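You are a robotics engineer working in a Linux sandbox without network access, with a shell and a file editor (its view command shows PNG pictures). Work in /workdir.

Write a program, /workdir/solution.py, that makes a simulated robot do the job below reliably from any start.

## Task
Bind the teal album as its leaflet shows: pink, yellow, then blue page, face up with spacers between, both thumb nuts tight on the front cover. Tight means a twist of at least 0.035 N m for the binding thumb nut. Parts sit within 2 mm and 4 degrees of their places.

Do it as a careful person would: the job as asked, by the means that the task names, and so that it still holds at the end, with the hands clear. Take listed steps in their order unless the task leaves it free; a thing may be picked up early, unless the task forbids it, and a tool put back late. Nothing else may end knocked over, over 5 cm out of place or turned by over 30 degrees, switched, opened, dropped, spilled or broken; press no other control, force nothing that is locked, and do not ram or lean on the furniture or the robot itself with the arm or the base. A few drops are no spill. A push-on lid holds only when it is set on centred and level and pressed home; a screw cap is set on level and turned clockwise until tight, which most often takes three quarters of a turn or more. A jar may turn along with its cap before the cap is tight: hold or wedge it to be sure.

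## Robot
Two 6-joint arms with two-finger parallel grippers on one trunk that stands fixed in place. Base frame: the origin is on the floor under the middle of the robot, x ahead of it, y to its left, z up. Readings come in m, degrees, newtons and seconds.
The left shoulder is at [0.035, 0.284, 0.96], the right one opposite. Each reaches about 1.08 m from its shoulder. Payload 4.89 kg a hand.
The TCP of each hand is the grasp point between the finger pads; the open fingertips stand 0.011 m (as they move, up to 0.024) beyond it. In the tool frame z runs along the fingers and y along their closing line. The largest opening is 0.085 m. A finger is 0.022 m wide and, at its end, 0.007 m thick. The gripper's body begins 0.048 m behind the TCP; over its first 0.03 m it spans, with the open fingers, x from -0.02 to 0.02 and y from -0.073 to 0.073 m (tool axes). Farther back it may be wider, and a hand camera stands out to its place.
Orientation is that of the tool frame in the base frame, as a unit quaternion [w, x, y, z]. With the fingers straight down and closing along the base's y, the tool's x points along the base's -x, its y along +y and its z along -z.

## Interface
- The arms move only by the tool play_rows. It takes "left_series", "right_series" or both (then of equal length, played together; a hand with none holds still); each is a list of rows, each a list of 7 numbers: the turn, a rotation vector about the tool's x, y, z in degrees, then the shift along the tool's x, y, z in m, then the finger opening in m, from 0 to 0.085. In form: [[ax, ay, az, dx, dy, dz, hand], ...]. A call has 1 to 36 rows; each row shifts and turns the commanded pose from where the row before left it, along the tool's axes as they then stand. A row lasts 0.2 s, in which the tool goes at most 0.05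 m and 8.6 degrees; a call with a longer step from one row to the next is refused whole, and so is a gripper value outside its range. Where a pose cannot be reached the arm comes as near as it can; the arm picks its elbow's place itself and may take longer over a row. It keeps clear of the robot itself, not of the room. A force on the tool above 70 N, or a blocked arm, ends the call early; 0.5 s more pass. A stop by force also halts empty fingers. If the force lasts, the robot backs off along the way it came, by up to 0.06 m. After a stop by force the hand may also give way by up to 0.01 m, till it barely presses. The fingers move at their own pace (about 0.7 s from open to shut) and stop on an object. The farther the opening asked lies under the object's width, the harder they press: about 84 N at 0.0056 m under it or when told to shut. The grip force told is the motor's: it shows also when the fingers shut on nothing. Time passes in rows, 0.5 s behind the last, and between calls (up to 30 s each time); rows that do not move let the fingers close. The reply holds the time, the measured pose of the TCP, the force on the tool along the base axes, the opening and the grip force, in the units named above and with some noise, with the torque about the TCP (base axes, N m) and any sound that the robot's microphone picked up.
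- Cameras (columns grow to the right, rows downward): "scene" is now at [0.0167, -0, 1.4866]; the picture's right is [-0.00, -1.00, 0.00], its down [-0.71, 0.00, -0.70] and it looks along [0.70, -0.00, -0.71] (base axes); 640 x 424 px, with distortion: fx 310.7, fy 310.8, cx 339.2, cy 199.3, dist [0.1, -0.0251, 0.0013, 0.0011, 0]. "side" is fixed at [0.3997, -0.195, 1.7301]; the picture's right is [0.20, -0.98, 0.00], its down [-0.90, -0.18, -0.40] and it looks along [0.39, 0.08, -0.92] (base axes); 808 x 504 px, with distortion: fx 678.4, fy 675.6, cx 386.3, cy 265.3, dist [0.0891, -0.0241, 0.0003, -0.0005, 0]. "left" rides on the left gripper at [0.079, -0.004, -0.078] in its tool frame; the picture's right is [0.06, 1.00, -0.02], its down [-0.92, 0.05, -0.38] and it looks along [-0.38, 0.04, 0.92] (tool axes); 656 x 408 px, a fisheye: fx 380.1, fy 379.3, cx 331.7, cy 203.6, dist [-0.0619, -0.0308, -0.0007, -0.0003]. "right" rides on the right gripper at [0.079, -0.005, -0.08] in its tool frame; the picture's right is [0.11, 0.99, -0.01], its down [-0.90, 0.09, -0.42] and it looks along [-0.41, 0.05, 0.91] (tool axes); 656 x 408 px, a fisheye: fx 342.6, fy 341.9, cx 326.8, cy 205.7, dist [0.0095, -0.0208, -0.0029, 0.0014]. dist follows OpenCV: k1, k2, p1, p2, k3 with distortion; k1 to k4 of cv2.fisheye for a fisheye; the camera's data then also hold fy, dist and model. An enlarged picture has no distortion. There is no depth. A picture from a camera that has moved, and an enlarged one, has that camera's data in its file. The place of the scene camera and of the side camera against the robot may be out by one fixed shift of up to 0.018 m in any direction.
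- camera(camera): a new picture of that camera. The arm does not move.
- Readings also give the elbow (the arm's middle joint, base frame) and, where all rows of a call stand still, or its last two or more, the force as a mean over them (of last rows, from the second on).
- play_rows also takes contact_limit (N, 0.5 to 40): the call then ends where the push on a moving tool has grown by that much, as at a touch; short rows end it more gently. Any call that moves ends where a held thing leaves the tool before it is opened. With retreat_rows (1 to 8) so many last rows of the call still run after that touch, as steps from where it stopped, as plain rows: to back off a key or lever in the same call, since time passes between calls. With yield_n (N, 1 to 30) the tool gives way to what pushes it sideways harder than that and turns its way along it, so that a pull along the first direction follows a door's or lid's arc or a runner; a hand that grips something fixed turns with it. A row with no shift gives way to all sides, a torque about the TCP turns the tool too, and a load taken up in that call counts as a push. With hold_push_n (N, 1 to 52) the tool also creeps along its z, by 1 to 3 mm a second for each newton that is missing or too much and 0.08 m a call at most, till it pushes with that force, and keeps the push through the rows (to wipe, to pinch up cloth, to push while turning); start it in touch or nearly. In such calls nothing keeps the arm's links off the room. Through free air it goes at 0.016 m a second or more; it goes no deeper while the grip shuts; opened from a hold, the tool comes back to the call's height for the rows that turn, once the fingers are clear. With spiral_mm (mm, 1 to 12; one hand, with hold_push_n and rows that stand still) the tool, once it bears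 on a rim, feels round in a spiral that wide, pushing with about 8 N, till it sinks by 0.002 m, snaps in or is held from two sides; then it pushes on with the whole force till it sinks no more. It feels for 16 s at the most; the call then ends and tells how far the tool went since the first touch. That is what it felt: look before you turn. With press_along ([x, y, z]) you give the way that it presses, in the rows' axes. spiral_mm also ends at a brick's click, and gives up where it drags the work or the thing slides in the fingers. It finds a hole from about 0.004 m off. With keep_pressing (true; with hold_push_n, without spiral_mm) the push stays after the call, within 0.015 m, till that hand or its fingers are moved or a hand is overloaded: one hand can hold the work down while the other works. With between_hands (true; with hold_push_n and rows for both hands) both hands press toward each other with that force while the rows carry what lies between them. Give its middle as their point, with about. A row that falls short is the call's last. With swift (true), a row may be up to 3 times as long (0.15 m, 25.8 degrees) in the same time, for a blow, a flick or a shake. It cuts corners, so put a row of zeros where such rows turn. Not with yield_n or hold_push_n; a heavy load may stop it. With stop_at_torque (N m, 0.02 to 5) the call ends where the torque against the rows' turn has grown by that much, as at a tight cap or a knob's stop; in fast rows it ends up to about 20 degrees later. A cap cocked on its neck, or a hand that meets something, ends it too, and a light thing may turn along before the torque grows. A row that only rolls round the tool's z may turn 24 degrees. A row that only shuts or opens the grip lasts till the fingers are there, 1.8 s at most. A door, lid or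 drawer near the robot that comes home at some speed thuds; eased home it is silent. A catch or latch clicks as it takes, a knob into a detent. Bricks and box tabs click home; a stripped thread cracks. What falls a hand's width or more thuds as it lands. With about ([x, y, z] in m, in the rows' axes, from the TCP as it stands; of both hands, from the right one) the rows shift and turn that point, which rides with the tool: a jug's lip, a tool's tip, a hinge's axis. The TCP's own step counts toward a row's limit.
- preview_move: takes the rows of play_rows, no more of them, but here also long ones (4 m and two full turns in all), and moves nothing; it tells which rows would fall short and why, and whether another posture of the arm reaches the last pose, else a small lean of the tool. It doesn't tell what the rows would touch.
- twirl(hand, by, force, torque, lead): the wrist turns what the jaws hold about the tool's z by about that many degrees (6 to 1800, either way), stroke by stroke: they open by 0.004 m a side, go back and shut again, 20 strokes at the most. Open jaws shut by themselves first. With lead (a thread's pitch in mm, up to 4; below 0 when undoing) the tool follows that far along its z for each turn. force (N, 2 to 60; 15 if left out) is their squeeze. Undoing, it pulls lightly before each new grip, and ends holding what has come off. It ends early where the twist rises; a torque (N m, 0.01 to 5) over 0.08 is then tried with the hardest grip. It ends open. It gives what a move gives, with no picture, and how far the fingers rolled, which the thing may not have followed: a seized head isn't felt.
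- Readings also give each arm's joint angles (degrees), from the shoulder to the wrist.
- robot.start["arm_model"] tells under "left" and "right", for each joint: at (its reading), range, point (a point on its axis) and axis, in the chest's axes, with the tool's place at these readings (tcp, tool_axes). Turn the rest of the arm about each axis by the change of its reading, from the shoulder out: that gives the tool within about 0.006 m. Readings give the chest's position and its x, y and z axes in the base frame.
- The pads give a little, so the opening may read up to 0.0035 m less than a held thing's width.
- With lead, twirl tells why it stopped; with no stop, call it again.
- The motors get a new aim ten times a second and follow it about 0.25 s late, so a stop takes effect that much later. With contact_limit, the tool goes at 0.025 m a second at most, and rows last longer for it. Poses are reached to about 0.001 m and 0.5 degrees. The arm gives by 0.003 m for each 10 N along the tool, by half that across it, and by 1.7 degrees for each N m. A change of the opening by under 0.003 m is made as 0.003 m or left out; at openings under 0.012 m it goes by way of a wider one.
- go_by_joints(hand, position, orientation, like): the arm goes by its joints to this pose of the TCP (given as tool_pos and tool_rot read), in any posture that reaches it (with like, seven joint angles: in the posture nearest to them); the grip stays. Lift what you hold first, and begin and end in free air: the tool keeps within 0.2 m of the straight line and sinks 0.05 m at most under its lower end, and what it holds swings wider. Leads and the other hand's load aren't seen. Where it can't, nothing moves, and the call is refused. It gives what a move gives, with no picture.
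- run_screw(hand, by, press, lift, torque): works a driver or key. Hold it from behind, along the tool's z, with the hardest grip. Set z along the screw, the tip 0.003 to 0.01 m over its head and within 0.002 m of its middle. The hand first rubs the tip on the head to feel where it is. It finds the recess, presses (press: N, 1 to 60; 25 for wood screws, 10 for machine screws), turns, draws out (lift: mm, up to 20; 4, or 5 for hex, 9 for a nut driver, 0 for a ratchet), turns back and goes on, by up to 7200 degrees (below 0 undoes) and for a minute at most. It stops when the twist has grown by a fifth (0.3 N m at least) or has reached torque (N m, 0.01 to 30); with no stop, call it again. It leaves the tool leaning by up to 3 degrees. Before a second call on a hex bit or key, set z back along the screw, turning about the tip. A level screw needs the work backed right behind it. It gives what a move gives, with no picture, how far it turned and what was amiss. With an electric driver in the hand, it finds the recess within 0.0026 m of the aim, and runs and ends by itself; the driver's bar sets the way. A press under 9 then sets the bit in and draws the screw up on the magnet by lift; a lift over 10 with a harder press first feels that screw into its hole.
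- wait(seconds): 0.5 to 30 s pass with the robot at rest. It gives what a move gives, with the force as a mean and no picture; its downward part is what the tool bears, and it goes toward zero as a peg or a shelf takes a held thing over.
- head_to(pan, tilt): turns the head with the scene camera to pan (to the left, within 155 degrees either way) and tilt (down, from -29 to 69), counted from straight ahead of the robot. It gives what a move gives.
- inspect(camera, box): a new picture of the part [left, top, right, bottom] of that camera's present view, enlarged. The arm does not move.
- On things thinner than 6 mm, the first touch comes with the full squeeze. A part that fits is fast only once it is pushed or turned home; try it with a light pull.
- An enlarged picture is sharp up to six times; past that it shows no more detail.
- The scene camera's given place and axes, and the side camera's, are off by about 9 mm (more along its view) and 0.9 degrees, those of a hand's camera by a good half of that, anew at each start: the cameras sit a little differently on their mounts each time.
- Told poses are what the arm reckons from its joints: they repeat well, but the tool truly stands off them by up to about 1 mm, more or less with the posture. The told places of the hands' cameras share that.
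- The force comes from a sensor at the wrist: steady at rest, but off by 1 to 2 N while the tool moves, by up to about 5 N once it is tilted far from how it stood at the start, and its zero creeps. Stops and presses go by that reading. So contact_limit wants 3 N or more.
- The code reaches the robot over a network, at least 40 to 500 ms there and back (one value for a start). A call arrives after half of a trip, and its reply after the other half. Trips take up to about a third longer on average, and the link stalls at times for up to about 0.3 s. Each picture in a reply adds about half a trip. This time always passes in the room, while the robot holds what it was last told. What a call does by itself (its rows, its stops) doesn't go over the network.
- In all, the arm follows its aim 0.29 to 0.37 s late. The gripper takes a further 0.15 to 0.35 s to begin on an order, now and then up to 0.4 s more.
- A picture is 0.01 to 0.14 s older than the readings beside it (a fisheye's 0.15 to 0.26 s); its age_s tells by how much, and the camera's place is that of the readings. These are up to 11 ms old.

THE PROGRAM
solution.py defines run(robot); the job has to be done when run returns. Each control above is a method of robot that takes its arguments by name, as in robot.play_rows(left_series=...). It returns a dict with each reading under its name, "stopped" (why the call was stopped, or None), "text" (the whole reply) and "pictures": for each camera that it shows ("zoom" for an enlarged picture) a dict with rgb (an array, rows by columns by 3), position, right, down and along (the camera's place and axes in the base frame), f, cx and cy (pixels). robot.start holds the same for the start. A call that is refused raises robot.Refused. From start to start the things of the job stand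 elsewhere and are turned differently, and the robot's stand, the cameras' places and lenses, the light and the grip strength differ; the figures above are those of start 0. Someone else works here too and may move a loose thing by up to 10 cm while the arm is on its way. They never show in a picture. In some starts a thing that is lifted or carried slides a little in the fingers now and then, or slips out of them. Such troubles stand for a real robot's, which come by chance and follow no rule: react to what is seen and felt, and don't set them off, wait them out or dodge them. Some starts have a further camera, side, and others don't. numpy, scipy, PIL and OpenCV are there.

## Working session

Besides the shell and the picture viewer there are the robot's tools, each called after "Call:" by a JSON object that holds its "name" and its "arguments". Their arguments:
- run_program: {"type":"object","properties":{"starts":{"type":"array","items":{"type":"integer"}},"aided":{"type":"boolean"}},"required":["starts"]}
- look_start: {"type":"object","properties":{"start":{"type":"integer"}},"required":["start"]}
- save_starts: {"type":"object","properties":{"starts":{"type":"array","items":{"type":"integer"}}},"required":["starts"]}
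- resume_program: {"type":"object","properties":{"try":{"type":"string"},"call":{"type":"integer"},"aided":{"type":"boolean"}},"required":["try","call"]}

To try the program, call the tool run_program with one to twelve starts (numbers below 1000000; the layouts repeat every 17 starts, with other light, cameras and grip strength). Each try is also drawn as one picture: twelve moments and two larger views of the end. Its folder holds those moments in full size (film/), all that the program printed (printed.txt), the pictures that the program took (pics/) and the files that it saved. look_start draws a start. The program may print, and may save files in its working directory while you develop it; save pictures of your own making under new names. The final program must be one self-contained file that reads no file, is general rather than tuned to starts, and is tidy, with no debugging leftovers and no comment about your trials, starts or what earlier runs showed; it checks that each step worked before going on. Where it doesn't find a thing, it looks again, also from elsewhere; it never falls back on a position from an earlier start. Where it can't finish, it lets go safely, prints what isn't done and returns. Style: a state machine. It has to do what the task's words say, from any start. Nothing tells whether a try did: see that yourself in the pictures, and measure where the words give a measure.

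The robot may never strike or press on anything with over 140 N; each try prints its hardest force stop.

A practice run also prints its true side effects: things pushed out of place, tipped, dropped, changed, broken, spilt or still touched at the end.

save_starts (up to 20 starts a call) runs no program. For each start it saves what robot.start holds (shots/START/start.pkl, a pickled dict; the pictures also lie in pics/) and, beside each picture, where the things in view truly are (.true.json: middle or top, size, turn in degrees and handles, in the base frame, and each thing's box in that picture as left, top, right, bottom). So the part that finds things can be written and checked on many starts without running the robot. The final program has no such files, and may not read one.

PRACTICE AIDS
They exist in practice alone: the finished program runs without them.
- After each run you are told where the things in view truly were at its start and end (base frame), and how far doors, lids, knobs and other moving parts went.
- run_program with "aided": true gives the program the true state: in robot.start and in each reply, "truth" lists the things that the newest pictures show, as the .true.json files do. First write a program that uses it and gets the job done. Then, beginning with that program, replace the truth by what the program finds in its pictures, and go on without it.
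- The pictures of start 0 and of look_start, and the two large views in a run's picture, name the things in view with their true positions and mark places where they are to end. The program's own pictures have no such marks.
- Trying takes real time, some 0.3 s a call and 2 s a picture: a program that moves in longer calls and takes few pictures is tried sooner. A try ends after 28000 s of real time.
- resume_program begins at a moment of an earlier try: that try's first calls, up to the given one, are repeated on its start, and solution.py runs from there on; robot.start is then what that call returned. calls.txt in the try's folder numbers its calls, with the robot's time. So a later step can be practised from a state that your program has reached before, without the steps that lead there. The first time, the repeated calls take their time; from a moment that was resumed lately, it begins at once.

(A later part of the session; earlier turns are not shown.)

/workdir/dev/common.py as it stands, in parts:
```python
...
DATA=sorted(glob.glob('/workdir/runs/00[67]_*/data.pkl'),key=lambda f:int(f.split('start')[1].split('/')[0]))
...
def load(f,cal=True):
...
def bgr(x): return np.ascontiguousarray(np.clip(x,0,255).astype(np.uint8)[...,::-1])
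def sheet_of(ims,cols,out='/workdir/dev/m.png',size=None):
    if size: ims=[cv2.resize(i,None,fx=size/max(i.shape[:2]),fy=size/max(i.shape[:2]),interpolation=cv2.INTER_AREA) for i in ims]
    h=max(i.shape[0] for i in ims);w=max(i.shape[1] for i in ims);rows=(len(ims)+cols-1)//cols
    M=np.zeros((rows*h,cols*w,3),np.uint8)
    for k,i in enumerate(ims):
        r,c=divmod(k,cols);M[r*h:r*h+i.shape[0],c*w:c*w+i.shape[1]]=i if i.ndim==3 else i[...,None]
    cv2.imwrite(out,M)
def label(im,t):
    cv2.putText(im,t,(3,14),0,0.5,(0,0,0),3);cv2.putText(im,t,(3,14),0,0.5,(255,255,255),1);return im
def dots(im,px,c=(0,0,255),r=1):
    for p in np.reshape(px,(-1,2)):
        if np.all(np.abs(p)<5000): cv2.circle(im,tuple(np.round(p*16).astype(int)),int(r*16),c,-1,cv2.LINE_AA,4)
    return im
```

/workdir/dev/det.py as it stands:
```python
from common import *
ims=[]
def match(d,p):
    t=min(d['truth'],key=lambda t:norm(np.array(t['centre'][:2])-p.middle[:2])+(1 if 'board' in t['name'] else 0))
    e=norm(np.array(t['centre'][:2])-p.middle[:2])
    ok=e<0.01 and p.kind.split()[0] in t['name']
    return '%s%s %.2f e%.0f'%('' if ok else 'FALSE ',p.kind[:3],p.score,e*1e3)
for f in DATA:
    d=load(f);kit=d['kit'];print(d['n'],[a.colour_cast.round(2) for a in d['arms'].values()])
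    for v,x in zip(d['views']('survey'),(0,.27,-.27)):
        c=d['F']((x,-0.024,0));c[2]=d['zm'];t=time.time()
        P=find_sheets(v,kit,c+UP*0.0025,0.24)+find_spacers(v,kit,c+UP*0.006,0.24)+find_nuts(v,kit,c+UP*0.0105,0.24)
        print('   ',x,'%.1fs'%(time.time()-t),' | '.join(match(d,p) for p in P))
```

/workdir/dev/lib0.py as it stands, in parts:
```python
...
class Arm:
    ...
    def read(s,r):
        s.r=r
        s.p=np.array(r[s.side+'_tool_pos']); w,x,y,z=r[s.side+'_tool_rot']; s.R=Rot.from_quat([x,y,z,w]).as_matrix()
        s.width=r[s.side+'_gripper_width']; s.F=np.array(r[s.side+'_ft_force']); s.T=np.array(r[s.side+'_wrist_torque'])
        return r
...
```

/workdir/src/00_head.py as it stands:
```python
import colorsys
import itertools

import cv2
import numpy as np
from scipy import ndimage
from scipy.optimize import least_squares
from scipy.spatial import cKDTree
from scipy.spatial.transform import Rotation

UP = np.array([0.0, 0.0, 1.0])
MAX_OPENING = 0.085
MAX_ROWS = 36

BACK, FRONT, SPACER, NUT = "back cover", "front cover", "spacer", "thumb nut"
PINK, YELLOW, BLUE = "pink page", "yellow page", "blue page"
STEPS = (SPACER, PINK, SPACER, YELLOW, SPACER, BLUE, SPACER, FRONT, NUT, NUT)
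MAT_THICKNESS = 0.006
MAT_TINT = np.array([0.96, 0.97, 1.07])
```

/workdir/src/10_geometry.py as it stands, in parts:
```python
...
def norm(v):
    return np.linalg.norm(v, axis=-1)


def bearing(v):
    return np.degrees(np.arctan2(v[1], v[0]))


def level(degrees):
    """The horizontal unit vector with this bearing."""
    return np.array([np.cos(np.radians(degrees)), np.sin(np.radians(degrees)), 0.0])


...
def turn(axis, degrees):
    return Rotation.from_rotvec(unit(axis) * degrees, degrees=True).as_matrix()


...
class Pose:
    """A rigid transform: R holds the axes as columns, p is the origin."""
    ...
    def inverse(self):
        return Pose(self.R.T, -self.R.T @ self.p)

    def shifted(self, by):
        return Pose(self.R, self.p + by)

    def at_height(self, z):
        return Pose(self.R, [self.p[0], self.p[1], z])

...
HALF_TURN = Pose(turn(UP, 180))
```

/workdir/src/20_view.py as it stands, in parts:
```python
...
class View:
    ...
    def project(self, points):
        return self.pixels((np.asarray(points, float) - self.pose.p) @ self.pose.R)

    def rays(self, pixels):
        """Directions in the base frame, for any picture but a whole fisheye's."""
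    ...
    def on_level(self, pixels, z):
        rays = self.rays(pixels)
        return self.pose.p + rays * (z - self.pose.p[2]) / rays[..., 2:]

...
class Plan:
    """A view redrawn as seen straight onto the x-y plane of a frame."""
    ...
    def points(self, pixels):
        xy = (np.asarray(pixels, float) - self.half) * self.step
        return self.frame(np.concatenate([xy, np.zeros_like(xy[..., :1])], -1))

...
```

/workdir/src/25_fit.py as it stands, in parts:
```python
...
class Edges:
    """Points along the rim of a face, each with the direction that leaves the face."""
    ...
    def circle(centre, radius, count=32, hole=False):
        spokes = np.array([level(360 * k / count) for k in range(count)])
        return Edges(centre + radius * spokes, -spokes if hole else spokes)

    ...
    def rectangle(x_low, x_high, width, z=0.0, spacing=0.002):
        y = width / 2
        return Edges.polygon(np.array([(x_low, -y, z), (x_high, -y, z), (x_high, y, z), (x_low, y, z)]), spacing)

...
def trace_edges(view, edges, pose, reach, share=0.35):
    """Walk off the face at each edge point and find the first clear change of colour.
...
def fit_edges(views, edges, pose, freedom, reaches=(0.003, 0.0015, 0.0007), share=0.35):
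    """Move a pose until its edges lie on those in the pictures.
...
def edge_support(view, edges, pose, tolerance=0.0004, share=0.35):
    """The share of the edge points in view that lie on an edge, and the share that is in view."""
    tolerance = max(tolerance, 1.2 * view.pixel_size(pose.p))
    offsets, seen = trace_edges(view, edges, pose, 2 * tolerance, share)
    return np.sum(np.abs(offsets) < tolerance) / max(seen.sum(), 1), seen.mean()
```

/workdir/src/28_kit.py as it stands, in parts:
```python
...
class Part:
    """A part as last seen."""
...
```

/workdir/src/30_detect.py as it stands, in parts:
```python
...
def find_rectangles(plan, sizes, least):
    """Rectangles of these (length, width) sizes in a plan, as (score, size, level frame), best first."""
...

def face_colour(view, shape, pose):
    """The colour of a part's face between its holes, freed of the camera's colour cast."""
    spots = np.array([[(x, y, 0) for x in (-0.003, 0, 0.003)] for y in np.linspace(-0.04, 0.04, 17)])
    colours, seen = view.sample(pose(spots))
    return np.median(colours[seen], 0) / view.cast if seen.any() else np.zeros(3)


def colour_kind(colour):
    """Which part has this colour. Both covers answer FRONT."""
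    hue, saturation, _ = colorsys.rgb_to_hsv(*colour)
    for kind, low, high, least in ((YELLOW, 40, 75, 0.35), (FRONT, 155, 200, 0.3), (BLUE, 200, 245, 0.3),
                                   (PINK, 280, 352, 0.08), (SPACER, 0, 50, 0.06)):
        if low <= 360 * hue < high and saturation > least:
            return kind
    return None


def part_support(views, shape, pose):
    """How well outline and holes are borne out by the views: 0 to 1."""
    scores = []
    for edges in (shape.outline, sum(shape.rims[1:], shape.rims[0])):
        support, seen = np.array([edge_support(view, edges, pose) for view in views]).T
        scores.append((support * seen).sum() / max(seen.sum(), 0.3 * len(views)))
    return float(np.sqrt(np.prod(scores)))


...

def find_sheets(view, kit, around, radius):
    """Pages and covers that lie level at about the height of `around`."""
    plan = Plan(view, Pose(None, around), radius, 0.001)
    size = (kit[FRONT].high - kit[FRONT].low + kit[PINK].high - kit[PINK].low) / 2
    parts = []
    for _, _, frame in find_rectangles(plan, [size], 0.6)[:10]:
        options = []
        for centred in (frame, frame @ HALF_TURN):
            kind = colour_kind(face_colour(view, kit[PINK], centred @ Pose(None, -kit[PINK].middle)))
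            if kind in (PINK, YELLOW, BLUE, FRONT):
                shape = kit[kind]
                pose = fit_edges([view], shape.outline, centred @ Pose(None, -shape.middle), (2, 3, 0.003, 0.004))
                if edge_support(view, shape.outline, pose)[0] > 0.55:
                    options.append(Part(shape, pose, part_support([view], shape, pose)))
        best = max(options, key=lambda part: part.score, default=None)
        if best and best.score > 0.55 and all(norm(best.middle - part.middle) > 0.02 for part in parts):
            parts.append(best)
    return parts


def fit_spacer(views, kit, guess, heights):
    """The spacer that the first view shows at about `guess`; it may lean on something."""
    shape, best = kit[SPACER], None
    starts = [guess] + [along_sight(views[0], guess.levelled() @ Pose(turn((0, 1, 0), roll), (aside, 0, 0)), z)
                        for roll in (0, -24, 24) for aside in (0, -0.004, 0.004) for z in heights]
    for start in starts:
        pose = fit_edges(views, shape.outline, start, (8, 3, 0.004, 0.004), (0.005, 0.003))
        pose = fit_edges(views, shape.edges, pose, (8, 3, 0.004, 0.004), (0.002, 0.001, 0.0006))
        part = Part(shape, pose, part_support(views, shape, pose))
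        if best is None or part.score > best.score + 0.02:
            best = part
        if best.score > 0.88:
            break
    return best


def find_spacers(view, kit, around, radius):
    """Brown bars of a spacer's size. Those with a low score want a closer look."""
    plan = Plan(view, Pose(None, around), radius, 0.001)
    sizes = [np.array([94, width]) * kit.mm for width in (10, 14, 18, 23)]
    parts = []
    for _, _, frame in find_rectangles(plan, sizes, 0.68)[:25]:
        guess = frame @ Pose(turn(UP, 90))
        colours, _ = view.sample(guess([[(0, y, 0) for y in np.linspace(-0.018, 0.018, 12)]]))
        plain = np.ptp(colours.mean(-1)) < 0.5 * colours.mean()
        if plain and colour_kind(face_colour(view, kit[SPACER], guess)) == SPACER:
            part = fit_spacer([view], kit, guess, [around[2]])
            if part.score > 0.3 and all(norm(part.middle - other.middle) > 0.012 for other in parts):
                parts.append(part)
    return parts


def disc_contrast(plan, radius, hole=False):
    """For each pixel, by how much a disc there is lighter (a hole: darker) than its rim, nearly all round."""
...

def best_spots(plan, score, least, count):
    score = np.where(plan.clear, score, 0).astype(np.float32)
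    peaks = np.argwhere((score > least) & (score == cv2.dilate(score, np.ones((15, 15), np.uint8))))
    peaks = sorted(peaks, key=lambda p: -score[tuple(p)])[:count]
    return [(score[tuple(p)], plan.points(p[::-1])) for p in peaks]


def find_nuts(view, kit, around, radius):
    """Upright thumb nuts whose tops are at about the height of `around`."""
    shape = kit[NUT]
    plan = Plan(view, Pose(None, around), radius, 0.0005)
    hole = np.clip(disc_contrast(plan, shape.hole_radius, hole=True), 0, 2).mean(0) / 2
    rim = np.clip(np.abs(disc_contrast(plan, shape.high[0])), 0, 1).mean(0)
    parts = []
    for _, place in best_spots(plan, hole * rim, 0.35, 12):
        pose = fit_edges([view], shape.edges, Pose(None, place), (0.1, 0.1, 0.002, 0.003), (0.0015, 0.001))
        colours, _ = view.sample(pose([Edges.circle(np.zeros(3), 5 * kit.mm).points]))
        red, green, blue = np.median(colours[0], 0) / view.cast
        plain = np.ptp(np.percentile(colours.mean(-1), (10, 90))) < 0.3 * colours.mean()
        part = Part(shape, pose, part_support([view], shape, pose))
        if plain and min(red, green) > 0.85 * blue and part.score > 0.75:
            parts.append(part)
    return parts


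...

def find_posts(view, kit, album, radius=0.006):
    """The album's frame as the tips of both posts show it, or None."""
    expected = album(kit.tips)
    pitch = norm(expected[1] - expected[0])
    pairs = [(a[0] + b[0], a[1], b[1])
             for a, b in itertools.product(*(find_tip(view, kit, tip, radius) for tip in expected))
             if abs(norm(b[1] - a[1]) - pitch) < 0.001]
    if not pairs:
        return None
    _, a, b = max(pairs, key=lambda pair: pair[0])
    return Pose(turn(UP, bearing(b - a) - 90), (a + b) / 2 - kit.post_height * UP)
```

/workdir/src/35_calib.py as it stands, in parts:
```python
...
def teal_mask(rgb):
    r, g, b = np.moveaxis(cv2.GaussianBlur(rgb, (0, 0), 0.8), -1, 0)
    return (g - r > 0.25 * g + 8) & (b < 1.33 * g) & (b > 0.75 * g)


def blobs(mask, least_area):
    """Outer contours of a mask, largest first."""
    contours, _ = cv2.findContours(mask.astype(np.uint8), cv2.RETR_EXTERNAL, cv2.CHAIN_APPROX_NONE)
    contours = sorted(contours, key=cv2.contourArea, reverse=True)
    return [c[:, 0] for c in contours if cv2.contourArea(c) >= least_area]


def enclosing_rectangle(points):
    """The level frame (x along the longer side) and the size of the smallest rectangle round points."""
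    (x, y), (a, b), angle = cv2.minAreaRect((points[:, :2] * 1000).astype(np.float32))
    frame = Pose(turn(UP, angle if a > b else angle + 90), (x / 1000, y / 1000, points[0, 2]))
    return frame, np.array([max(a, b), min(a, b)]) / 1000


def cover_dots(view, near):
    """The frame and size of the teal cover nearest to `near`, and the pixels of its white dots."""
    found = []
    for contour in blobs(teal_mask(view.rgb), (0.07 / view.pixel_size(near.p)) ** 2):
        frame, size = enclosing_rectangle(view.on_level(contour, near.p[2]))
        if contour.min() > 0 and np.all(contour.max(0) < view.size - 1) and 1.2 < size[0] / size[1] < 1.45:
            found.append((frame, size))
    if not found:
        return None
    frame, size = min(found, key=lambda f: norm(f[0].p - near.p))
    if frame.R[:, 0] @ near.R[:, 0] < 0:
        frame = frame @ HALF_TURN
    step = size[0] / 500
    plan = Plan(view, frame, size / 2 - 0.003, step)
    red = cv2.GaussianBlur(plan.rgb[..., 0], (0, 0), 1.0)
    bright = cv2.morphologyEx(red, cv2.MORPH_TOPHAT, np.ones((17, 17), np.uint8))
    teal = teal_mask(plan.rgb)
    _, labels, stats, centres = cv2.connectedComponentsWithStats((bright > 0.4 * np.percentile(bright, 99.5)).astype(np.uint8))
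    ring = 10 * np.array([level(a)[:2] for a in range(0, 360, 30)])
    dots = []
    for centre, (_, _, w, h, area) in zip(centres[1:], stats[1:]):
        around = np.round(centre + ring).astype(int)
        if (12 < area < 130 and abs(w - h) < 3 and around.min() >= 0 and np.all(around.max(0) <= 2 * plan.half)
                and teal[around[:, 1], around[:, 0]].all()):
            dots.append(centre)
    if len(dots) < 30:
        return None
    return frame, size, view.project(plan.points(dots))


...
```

View /workdir/dev/m.png

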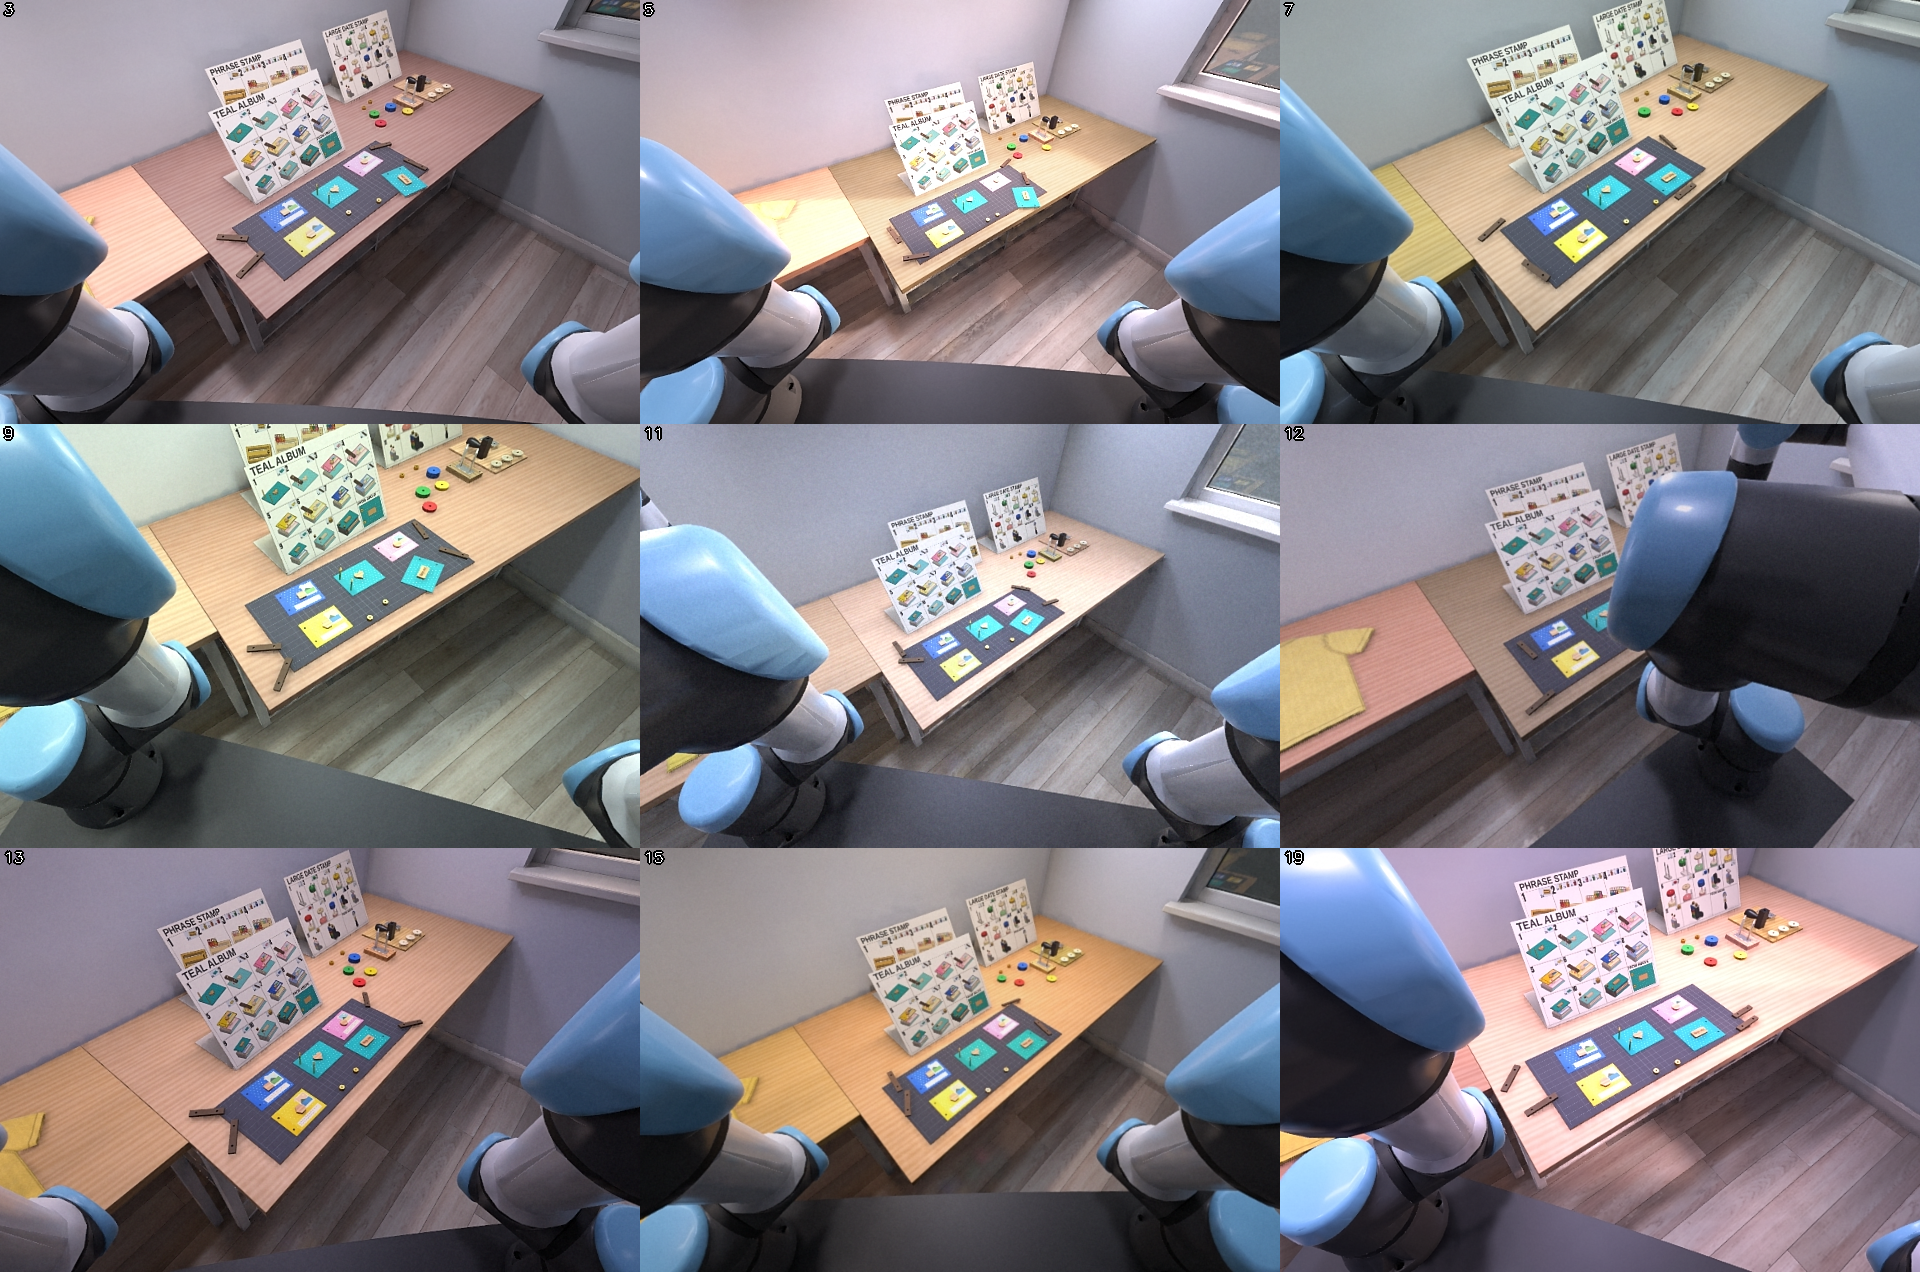

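View /workdir/dev/m2.png

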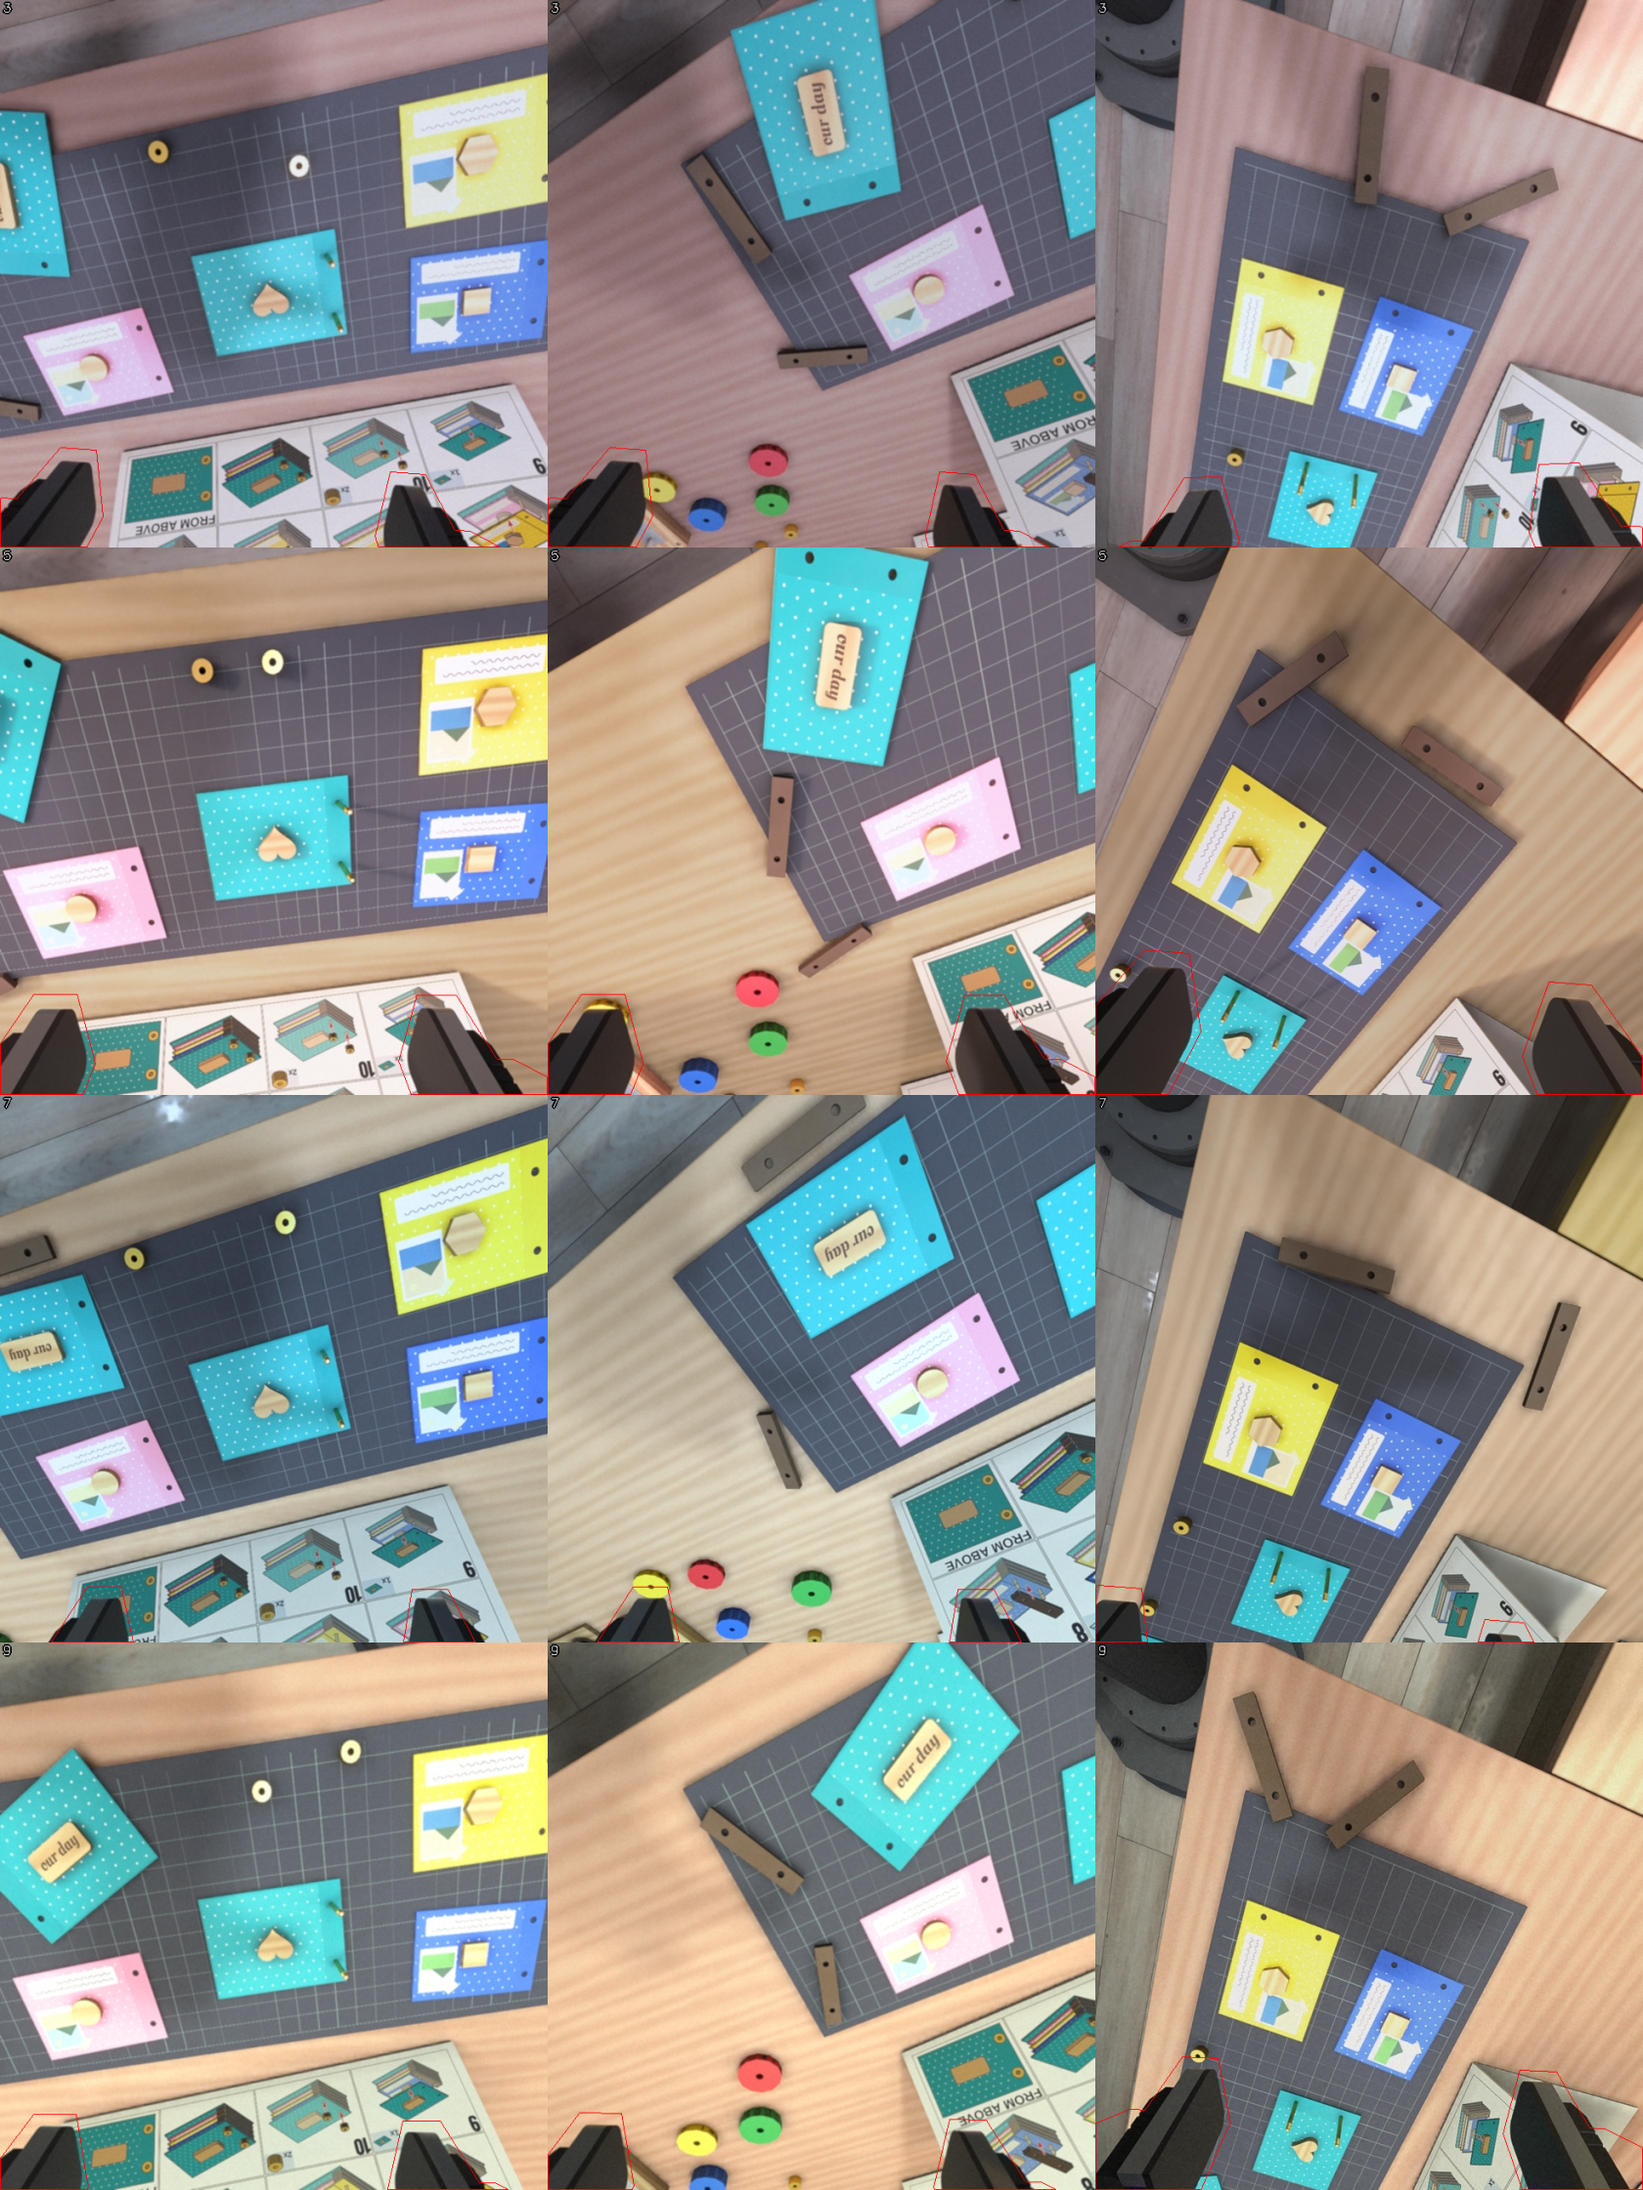

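```bash
cd /workdir && python3 - <<'E'
import re
p='src/30_detect.py';s=open(p).read()
a=s.index('def colour_kind');b=s.index('def part_support')
s=s[:a]+'''def sheet_kind(colour):
    """Which sheet has this colour. Both covers answer FRONT."""
    hue, saturation, value = colorsys.rgb_to_hsv(*colour)
    for kind, low, high in ((YELLOW, 40, 80), (FRONT, 155, 200), (BLUE, 200, 250)):
        if low <= 360 * hue < high and saturation > 0.25:
            return kind
    return PINK if value > 110 and colour[0] + colour[2] > 1.95 * colour[1] else None


def is_brown(colour):
    red, green, blue = colour
    return red > 1.05 * blue and red > green > 0.9 * blue


'''+s[b:]
a=s.index('def find_sheets');b=s.index('def fit_spacer')
s=s[:a]+'''def distinct(parts):
    """The best part of each group that lies at one place."""
    kept = []
    for part in sorted(parts, key=lambda p: -p.score):
        if all(part.kind != other.kind or norm((part.middle - other.middle)[:2]) > 0.011 for other in kept):
            kept.append(part)
    return kept


def sheet_outlines(view, kit, around, radius):
    """Kind and pose, either way round, of whatever has a sheet's outline and colour."""
    plan = Plan(view, Pose(None, around), radius, 0.001)
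    size = (kit[FRONT].high - kit[FRONT].low + kit[PINK].high - kit[PINK].low) / 2
    for _, _, frame in find_rectangles(plan, [size], 0.55)[:10]:
        for centred in (frame, frame @ HALF_TURN):
            kind = sheet_kind(face_colour(view, centred @ Pose(None, -kit[PINK].middle)))
            if kind:
                shape = kit[kind]
                pose = fit_edges([view], shape.outline, centred @ Pose(None, -shape.middle), (2, 3, 0.003, 0.004))
                if edge_support(view, shape.outline, pose)[0] > 0.5:
                    yield kind, pose


def find_sheets(view, kit, around, radius):
    """Pages and front covers that lie at about the height of `around`."""
    parts = []
    for kind, pose in sheet_outlines(view, kit, around, radius):
        part = Part(kit[kind], pose, part_support([view], kit[kind], pose))
        if part.score > 0.55 and (kind != FRONT or edge_support(view, part.shape.knob, pose)[0] > 0.4):
            parts.append(part)
    return distinct(parts)


'''+s[b:]
s=s.replace("def face_colour(view, shape, pose)","def face_colour(view, pose)")
s=s.replace('''        if plain and colour_kind(face_colour(view, kit[SPACER], guess)) == SPACER:
            part = fit_spacer([view], kit, guess, [around[2]])
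            if part.score > 0.3 and all(norm(part.middle - other.middle) > 0.012 for other in parts):
                parts.append(part)
    return parts''','''        if plain and is_brown(face_colour(view, guess)):
            parts.append(fit_spacer([view], kit, guess, [around[2]]))
    return distinct(part for part in parts if part.score > 0.3)''')
a=s.index('def best_spots');b=s.index('def find_nuts')
s=s[:a]+'''def best_spots(plan, score, least, count):
    """The places of a score's highest peaks."""
    score = np.where(plan.clear, cv2.GaussianBlur(score, (0, 0), 0.8), 0).astype(np.float32)
    for _ in range(count):
        _, best, _, pixel = cv2.minMaxLoc(score)
        if best < least:
            return
        cv2.circle(score, pixel, 9, 0, -1)
        yield plan.points(pixel)


'''+s[b:]
s=s.replace("for _, place in best_spots","for place in best_spots")
s=s.replace('''            parts.append(part)
    return parts


def find_tip''','''            parts.append(part)
    return distinct(parts)


def find_tip''')
a=s.index('def find_posts')
s=s[:a]+'''def find_posts(view, kit, album, radius=0.007):
    """The album's frame as the tips of both posts show it, or None. Their spacing gives their distance."""
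    pitch = norm(kit.tips[1] - kit.tips[0])
    pairs = [(a[0] + b[0], a[1], b[1])
             for a, b in itertools.product(*(find_tip(view, kit, tip, radius) for tip in album(kit.tips)))
             if abs(norm(b[1] - a[1]) - pitch) < 0.0012]
    if not pairs:
        return None
    _, a, b = max(pairs, key=lambda pair: pair[0])
    between = view.pose.p + ((a + b) / 2 - view.pose.p) * pitch / norm(b - a)
    return Pose(turn(UP, bearing(b - a) - 90), between - kit.post_height * UP)
'''
open(p,'w').write(s)

p='src/25_fit.py';s=open(p).read()
s+='''

def fit_rectangle(views, frame, size, reaches, share=0.35):
    """Adjust the middle, turn and size of a level rectangle at a known height to the pictures."""
    for reach in reaches:
        edges = Edges.rectangle(-size[0] / 2, size[0] / 2, size[1], spacing=size[0] / 100)
        sides = edges.normals @ np.array([level(a) for a in (0, 90, 180, 270)]).T > 0.9
        effects = np.tile(np.column_stack([sides, np.cross(edges.points, edges.normals)[:, 2]]), (len(views), 1))
        offsets = np.concatenate([trace_edges(view, edges, frame, reach, share)[0] for view in views])
        hit = np.isfinite(offsets)
        x = least_squares(lambda x: np.r_[effects[hit] @ x - offsets[hit], 0.01 * x] / (0.2 * reach),
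                          np.zeros(5), loss="cauchy").x
        frame = frame @ Pose(turn(UP, np.degrees(x[4])), [*(x[:2] - x[2:4]) / 2, 0])
        size = size + x[:2] + x[2:4]
    return frame, size
'''
open(p,'w').write(s)

p='src/35_calib.py';s=open(p).read()
s=s.replace('''def cover_dots(''','''def at_cover_size(view, frame, size):
    """A rectangle's frame, slid along the line of sight to where it has about a cover's size."""
    return Pose(frame.R, view.pose.p + (frame.p - view.pose.p) * np.sqrt(COVER_AREA / size.prod()))


def find_mat(view):
    """Pixel outlines of the dark mat and of the teal cover nearest to its middle, or None."""
    rgb = cv2.medianBlur(view.rgb, 5) + 4
    light = rgb.mean(-1)
    depth = view.pose.p[2] - 1
    found = []
    for outline in blobs(teal_mask(view.rgb), 200):
        if view.rays(outline)[:, 2].max() > -0.2:
            continue
        cover, size = enclosing_rectangle(view.on_level(outline, depth))
        ring = view.project(cover(Edges.rectangle(-0.65 * size[0], 0.65 * size[0], 1.4 * size[1]).points))
        columns, rows = np.clip(np.round(ring), 0, view.size - 1).astype(int).T
        slate = np.median(rgb[rows, columns], 0)
        if not 1.1 < size[0] / size[1] < 1.6 or slate.mean() > 0.8 * np.median(rgb[outline[:, 1], outline[:, 0], 1]):
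            continue
        alike = (norm(rgb / light[..., None] - slate / slate.mean()) < 0.14) & (light < 1.35 * slate.mean())
        labels, _ = ndimage.label(ndimage.binary_opening(alike))
        mask = np.isin(labels, labels[rows, columns]) & (labels > 0)
        if mask.any():
            hull = cv2.convexHull(np.argwhere(mask)[:, ::-1].astype(np.int32))[:, 0]
            mat, extent = enclosing_rectangle(view.on_level(hull, depth))
            if 3.5 < extent[0] / size[0] < 7 and 1.8 < extent[1] / size[1] < 3.8:
                found.append((norm(cover.p - mat.p), hull, outline))
    return min(found, key=lambda f: f[0])[1:] if found else None


def cover_dots(''')
open(p,'w').write(s)
p='src/00_head.py';s=open(p).read()
s=s.replace("MAT_THICKNESS = 0.006","COVER_AREA = 0.012\nMAT_THICKNESS = 0.006")
open(p,'w').write(s)
E
cd dev && cat > t.py <<'E'
from common import *
ims=[]
for f in DATA:
    d=load(f);kit=d['kit']
    v=d['views']('scene')[0]
    r=find_mat(v);b=d['th']('parts board')[0]
    im=bgr(v.rgb)
    if r is None: print(d['n'],'none')
    else:
        cv2.polylines(im,[r[0],r[1]],True,(0,0,255))
        fr,sz=enclosing_rectangle(v.on_level(r[1],0.5));print(d['n'],'rough',(at_cover_size(v,fr,sz).p-d['F'].p).round(3),end=' ')
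        c,_=enclosing_rectangle(v.on_level(r[1],d['zm']));m,ms=enclosing_rectangle(v.on_level(r[0],d['zm']));m=m.shifted((d['F'].p-c.p)*(1,1,0))
        print('mat',(m.p-b['centre']).round(3),(ms-b['size'][:2]).round(3),round((m.yaw-b['yaw']+90)%180-90,1),end=' ')
        m,ms=fit_rectangle(d['views']('survey'),m,ms,(0.02,0.008,0.003),0.9)
        print('->',(m.p-b['centre']).round(4),(ms-b['size'][:2]).round(4),round((m.yaw-b['yaw']+90)%180-90,1))
    ims.append(im)
    for s in d['cal']:
        V=d['views']('cal',s);fr,sz,_=cover_dots(V[1],d['F'].at_height(d['cal'][s]['z']))
        fr,sz=fit_rectangle(V,fr,sz,(0.002,0.001));k=Kit(sz.sum()*132/232);al=fr@Pose(None,-k[BACK].middle)
        o=[]
        for w in V+d['views']('posts',s):
            p=find_posts(w,k,al);q=find_posts(w,k,fr@HALF_TURN@Pose(None,-k[BACK].middle))
            o.append(('-' if p is None else '%.1f,%.1f,%.1f'%tuple(al.inverse()(p.p)*1e3))+('!' if q else ''))
        print('   ',s,(sz/[.132,.1]).round(4),round(kit.mm*1e3,4),' '.join(o))
sheet_of(ims,3)
E
python3 t.py; python3 det.py
```

```text
3 none
    right [0.9712 0.9706] 0.9695 -0.3,-0.3,0.6 0.0,0.2,0.1 -0.3,0.0,0.0 -0.1,-0.2,0.2 0.1,-0.2,-0.2 0.2,0.1,0.3 0.0,0.3,0.3 -0.4,-0.1,0.1 - - - - -
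    left [0.9697 0.9695] 0.9695 0.0,0.1,0.5 - - -0.3,0.2,0.2 -0.2,-0.1,0.0 -0.3,-0.2,0.1 0.1,-0.3,0.1 -0.1,-0.1,0.3 - -
5 rough [-0.029  0.003  0.032] mat [-0.004  0.001  0.003] [-0.002  0.004] -0.3 -> [ 0.003  -0.0045  0.0028] [-0.0114 -0.0008] 0.2
    right [0.9642 0.9637] 0.9648 -0.2,-0.1,0.5 -0.3,0.2,0.2 - -0.2,-0.1,0.1 -0.0,-0.2,0.2 0.1,0.2,-0.1 - -0.4,0.3,-0.0 - - - - -
    left [0.9655 0.9656] 0.9648 -0.2,-0.0,0.3 - -0.5,0.2,0.2 -0.3,0.1,0.1 -0.3,-0.2,-0.2 -0.3,-0.2,-0.1 0.1,-0.1,0.5 - -
7 none
    right [0.955  0.9532] 0.9531 -0.1,-0.3,0.8 -0.2,-0.0,-0.0 0.0,0.4,-1.3 0.1,0.5,-0.3 0.4,-0.3,-0.2 0.9,0.4,-0.1 0.6,0.7,0.0 -0.3,0.3,-0.1 - - - - -
    left [0.953  0.9528] 0.9531 -0.6,0.1,0.5 - -0.3,-0.0,0.3 0.0,0.3,0.4 -0.1,-0.2,0.3 0.0,-0.0,0.3 0.1,-0.3,0.4 0.2,-0.1,0.7 - -
9 none
    right [0.9232 0.923 ] 0.9216 0.0,-0.3,0.6 -0.2,0.0,0.2 - -0.1,-0.2,0.5 0.3,0.0,-0.0 0.0,-0.1,0.4 0.2,-0.1,0.3 0.1,0.3,0.3 -0.2,0.3,0.1 - - - - -
    left [0.9217 0.9211] 0.9216 -0.2,0.1,0.6 - -0.2,0.0,0.4 -0.2,0.4,0.5 -0.2,-0.2,0.1 0.1,-0.1,0.4 -0.0,-0.2,0.5 0.2,-0.0,0.5 - -
11 none
    right [0.9646 0.9638] 0.9641 -0.1,-0.4,0.7 -0.5,0.2,0.3 - -0.5,0.0,0.4 -0.0,-0.2,0.1 -0.1,0.0,0.4 -0.0,0.2,-0.1 0.1,0.2,0.3 -0.5,0.1,0.3 - - - - -
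    left [0.9647 0.9637] 0.9641 -0.1,-0.1,0.0 - -0.5,0.1,0.1 -0.4,0.1,-0.1 -0.2,-0.0,-0.0 -0.3,0.1,-0.2 -0.0,0.2,-0.4 -0.1,-0.1,-0.2 - -
12 rough [ 0.023 -0.005 -0.023] mat [-0.024  0.096  0.003] [-0.205  0.024] -0.6 -> [-0.0316  0.0932  0.0035] [-0.2004  0.0458] 0.2
    right [0.9186 0.9182] 0.9175 -0.0,-0.5,1.5 -0.3,-0.1,0.5 -0.3,-0.6,0.2 -0.2,-0.3,0.5 0.3,-0.3,0.3 -0.0,-0.0,0.4 0.1,-0.3,0.4 -0.1,0.4,0.2 -0.2,-0.1,-0.2 - - - - -
13 none
    right [0.97 0.97] 0.9706 -0.1,-0.8,1.1 -0.5,-0.1,0.4 - -0.7,-0.1,0.7 0.2,-0.6,0.5 -0.0,-0.4,0.4 0.1,-0.1,0.3 0.0,0.1,0.3 -0.5,-0.2,0.4 - - - - -
    left [0.9709 0.9705] 0.9706 -0.2,0.0,0.4 - -0.4,0.2,0.1 -0.1,0.1,0.2 -0.4,-0.2,0.0 -0.1,-0.2,0.3 -0.1,-0.3,0.3 -0.0,-0.2,0.3 - -
15 none
    right [0.9694 0.9698] 0.9681 0.3,0.2,1.5 -0.3,0.0,0.4 -0.3,-0.6,0.4 -0.3,-0.3,0.4 0.2,-0.4,0.7 0.1,-0.4,0.3 0.3,-0.3,0.5 0.1,0.1,0.3 -0.1,-0.4,0.3 - - - - -
    left [0.9694 0.9695] 0.9681 -0.3,-0.2,0.5 - -0.0,-0.3,-0.0 -0.2,-0.1,0.1 -0.0,-0.6,0.5 0.2,-0.0,0.5 -0.1,-0.5,0.5 0.3,-0.1,0.7 - -
19 none
    right [0.9052 0.9015] 0.9202 -0.3,-0.6,1.7 -0.2,0.2,-0.3 -0.3,0.8,-1.1 -0.1,0.3,-1.1 -0.1,0.4,-0.7 -0.2,0.4,-0.3 -0.2,-0.0,-0.6 -0.1,0.1,-0.0 -0.0,0.3,-1.1 - - - - -
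    left [0.9207 0.9207] 0.9202 -0.3,0.0,0.7 - -0.3,0.3,0.3 -0.2,0.2,0.3 -0.1,-0.5,0.1 -0.3,-0.0,0.5 - 0.1,-0.1,0.4 - -
3 [array([0.97, 0.98, 1.05]), array([0.98, 0.97, 1.05])]
    0 2.0s pin 1.00 e1 | blu 1.00 e1 | yel 0.97 e1 | thu 1.00 e1 | thu 1.00 e1
    0.27 2.2s pin 1.00 e1 | fro 0.99 e0 | spa 0.98 e1 | spa 0.72 e0
    -0.27 2.3s yel 1.00 e0 | blu 1.00 e0 | spa 0.99 e1 | spa 0.99 e1 | FALSE spa 0.65 e53 | thu 1.00 e1
5 [array([1.08, 0.96, 0.96]), array([1.06, 0.96, 0.97])]
    0 1.7s pin 1.00 e1 | blu 1.00 e2 | thu 1.00 e1 | thu 1.00 e1
    0.27 2.1s pin 1.00 e1 | fro 1.00 e1 | spa 0.97 e1 | spa 0.85 e0
    -0.27 1.9s blu 1.00 e1 | yel 1.00 e1 | spa 1.00 e1 | spa 0.99 e2
7 [array([0.98, 1.  , 1.02]), array([0.88, 1.01, 1.11])]
    0 3.3s pin 1.00 e2 | blu 1.00 e3 | yel 1.00 e2 | FALSE spa 0.61 e33 | FALSE spa 0.52 e37 | FALSE spa 0.45 e41 | FALSE spa 0.40 e65 | thu 1.00 e1 | thu 1.00 e1
    0.27 2.8s fro 1.00 e2 | pin 1.00 e2 | spa 0.99 e2 | FALSE spa 0.56 e41 | FALSE spa 0.39 e51
    -0.27 2.9s yel 1.00 e1 | blu 1.00 e1 | spa 1.00 e1 | spa 0.91 e2 | FALSE spa 0.71 e54 | FALSE spa 0.59 e28 | FALSE spa 0.49 e61 | thu 1.00 e1
9 [array([1.  , 1.02, 0.98]), array([0.99, 1.03, 0.98])]
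    0 2.7s blu 1.00 e1 | pin 1.00 e1 | fro 1.00 e0 | yel 1.00 e1 | FALSE spa 0.44 e52 | thu 1.00 e0 | thu 1.00 e0
    0.27 2.1s pin 1.00 e1 | fro 1.00 e1 | spa 0.99 e0 | spa 0.81 e1
    -0.27 2.3s yel 1.00 e1 | blu 1.00 e1 | spa 0.99 e1 | spa 0.99 e0 | FALSE spa 0.76 e51 | FALSE spa 0.44 e49 | thu 1.00 e0
11 [array([0.95, 0.98, 1.07]), array([1.  , 0.97, 1.03])]
    0 2.3s pin 1.00 e1 | fro 1.00 e1 | blu 1.00 e0 | FALSE spa 0.79 e53 | thu 1.00 e1 | thu 1.00 e1
    0.27 2.1s fro 1.00 e1 | pin 1.00 e2 | spa 1.00 e2 | spa 0.92 e1 | FALSE spa 0.69 e51
    -0.27 2.2s yel 1.00 e0 | blu 1.00 e1 | spa 0.99 e1 | spa 0.93 e1 | FALSE spa 0.59 e53 | thu 1.00 e1
12 [array([1., 1., 1.]), array([0.98, 0.96, 1.06])]
    0 2.4s pin 1.00 e1 | fro 1.00 e1 | yel 1.00 e2 | blu 1.00 e2 | FALSE spa 0.43 e53 | FALSE spa 0.40 e48 | thu 1.00 e1 | thu 1.00 e1
    0.27 2.1s pin 1.00 e1 | fro 0.99 e2 | spa 1.00 e1 | spa 0.98 e1 | FALSE spa 0.46 e125 | FALSE spa 0.41 e52
    -0.27 2.8s yel 1.00 e3 | blu 1.00 e4 | spa 1.00 e6 | spa 0.99 e5 | FALSE spa 0.63 e47 | FALSE spa 0.58 e32 | FALSE spa 0.49 e54 | FALSE spa 0.32 e183
13 [array([0.97, 0.92, 1.1 ]), array([1.06, 0.92, 1.01])]
    0 2.1s pin 1.00 e2 | fro 1.00 e1 | thu 1.00 e1 | thu 1.00 e2
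    0.27 2.1s pin 1.00 e1 | fro 0.99 e1 | spa 0.97 e2 | spa 0.93 e1 | FALSE spa 0.46 e177
    -0.27 3.1s yel 1.00 e1 | blu 1.00 e0 | spa 1.00 e0 | spa 0.99 e1 | FALSE spa 0.68 e54 | FALSE spa 0.37 e62 | thu 1.00 e0
15 [array([1.04, 0.97, 0.98]), array([1.03, 0.97, 1.  ])]
    0 2.3s pin 1.00 e2 | fro 1.00 e2 | thu 1.00 e1 | thu 1.00 e1
    0.27 2.5s pin 1.00 e1 | fro 1.00 e2 | spa 1.00 e2 | spa 0.99 e1 | FALSE spa 0.40 e121
    -0.27 2.3s yel 1.00 e1 | blu 1.00 e1 | spa 1.00 e0 | spa 0.93 e2 | FALSE spa 0.61 e54 | thu 1.00 e1
19 [array([1.04, 0.91, 1.05]), array([0.99, 0.91, 1.1 ])]
    0 2.4s fro 1.00 e1 | pin 1.00 e1 | FALSE spa 0.70 e52 | thu 1.00 e2 | thu 0.98 e2
    0.27 2.2s fro 1.00 e1 | pin 1.00 e2 | spa 0.99 e1 | spa 0.91 e1 | FALSE spa 0.65 e47
    -0.27 1.9s yel 1.00 e1 | blu 1.00 e1 | spa 1.00 e2 | spa 1.00 e1 | thu 1.00 e1
```

```bash
cd /workdir/dev && cat > t.py <<'E'
from common import *
ims=[]
for f in DATA[:2]+DATA[-1:]:
    d=load(f);kit=d['kit'];al=d['F'].at_height(d['cal']['right']['z'])@Pose(None,-kit[BACK].middle)
    for v in d['views']('posts','right')[:5]:
        im=bgr(v.rgb); cs,_=cv2.findContours(1-v.clear,cv2.RETR_LIST,cv2.CHAIN_APPROX_NONE); cv2.drawContours(im,cs,-1,(0,0,255),1)
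        dots(im,v.project(al(kit.tips)))
        ims.append(label(im,str(d['n'])+v.shot['tag']+str([len(find_tip(v,kit,t,0.007)) for t in al(kit.tips)])))
v=d['views']('cal','right')[1];im=bgr(v.rgb);cv2.polylines(im,blobs(teal_mask(v.rgb),500),True,(0,0,255));ims.append(im)
sheet_of(ims,4,size=480)
E
python3 t.py
```

```text
(no output)
```

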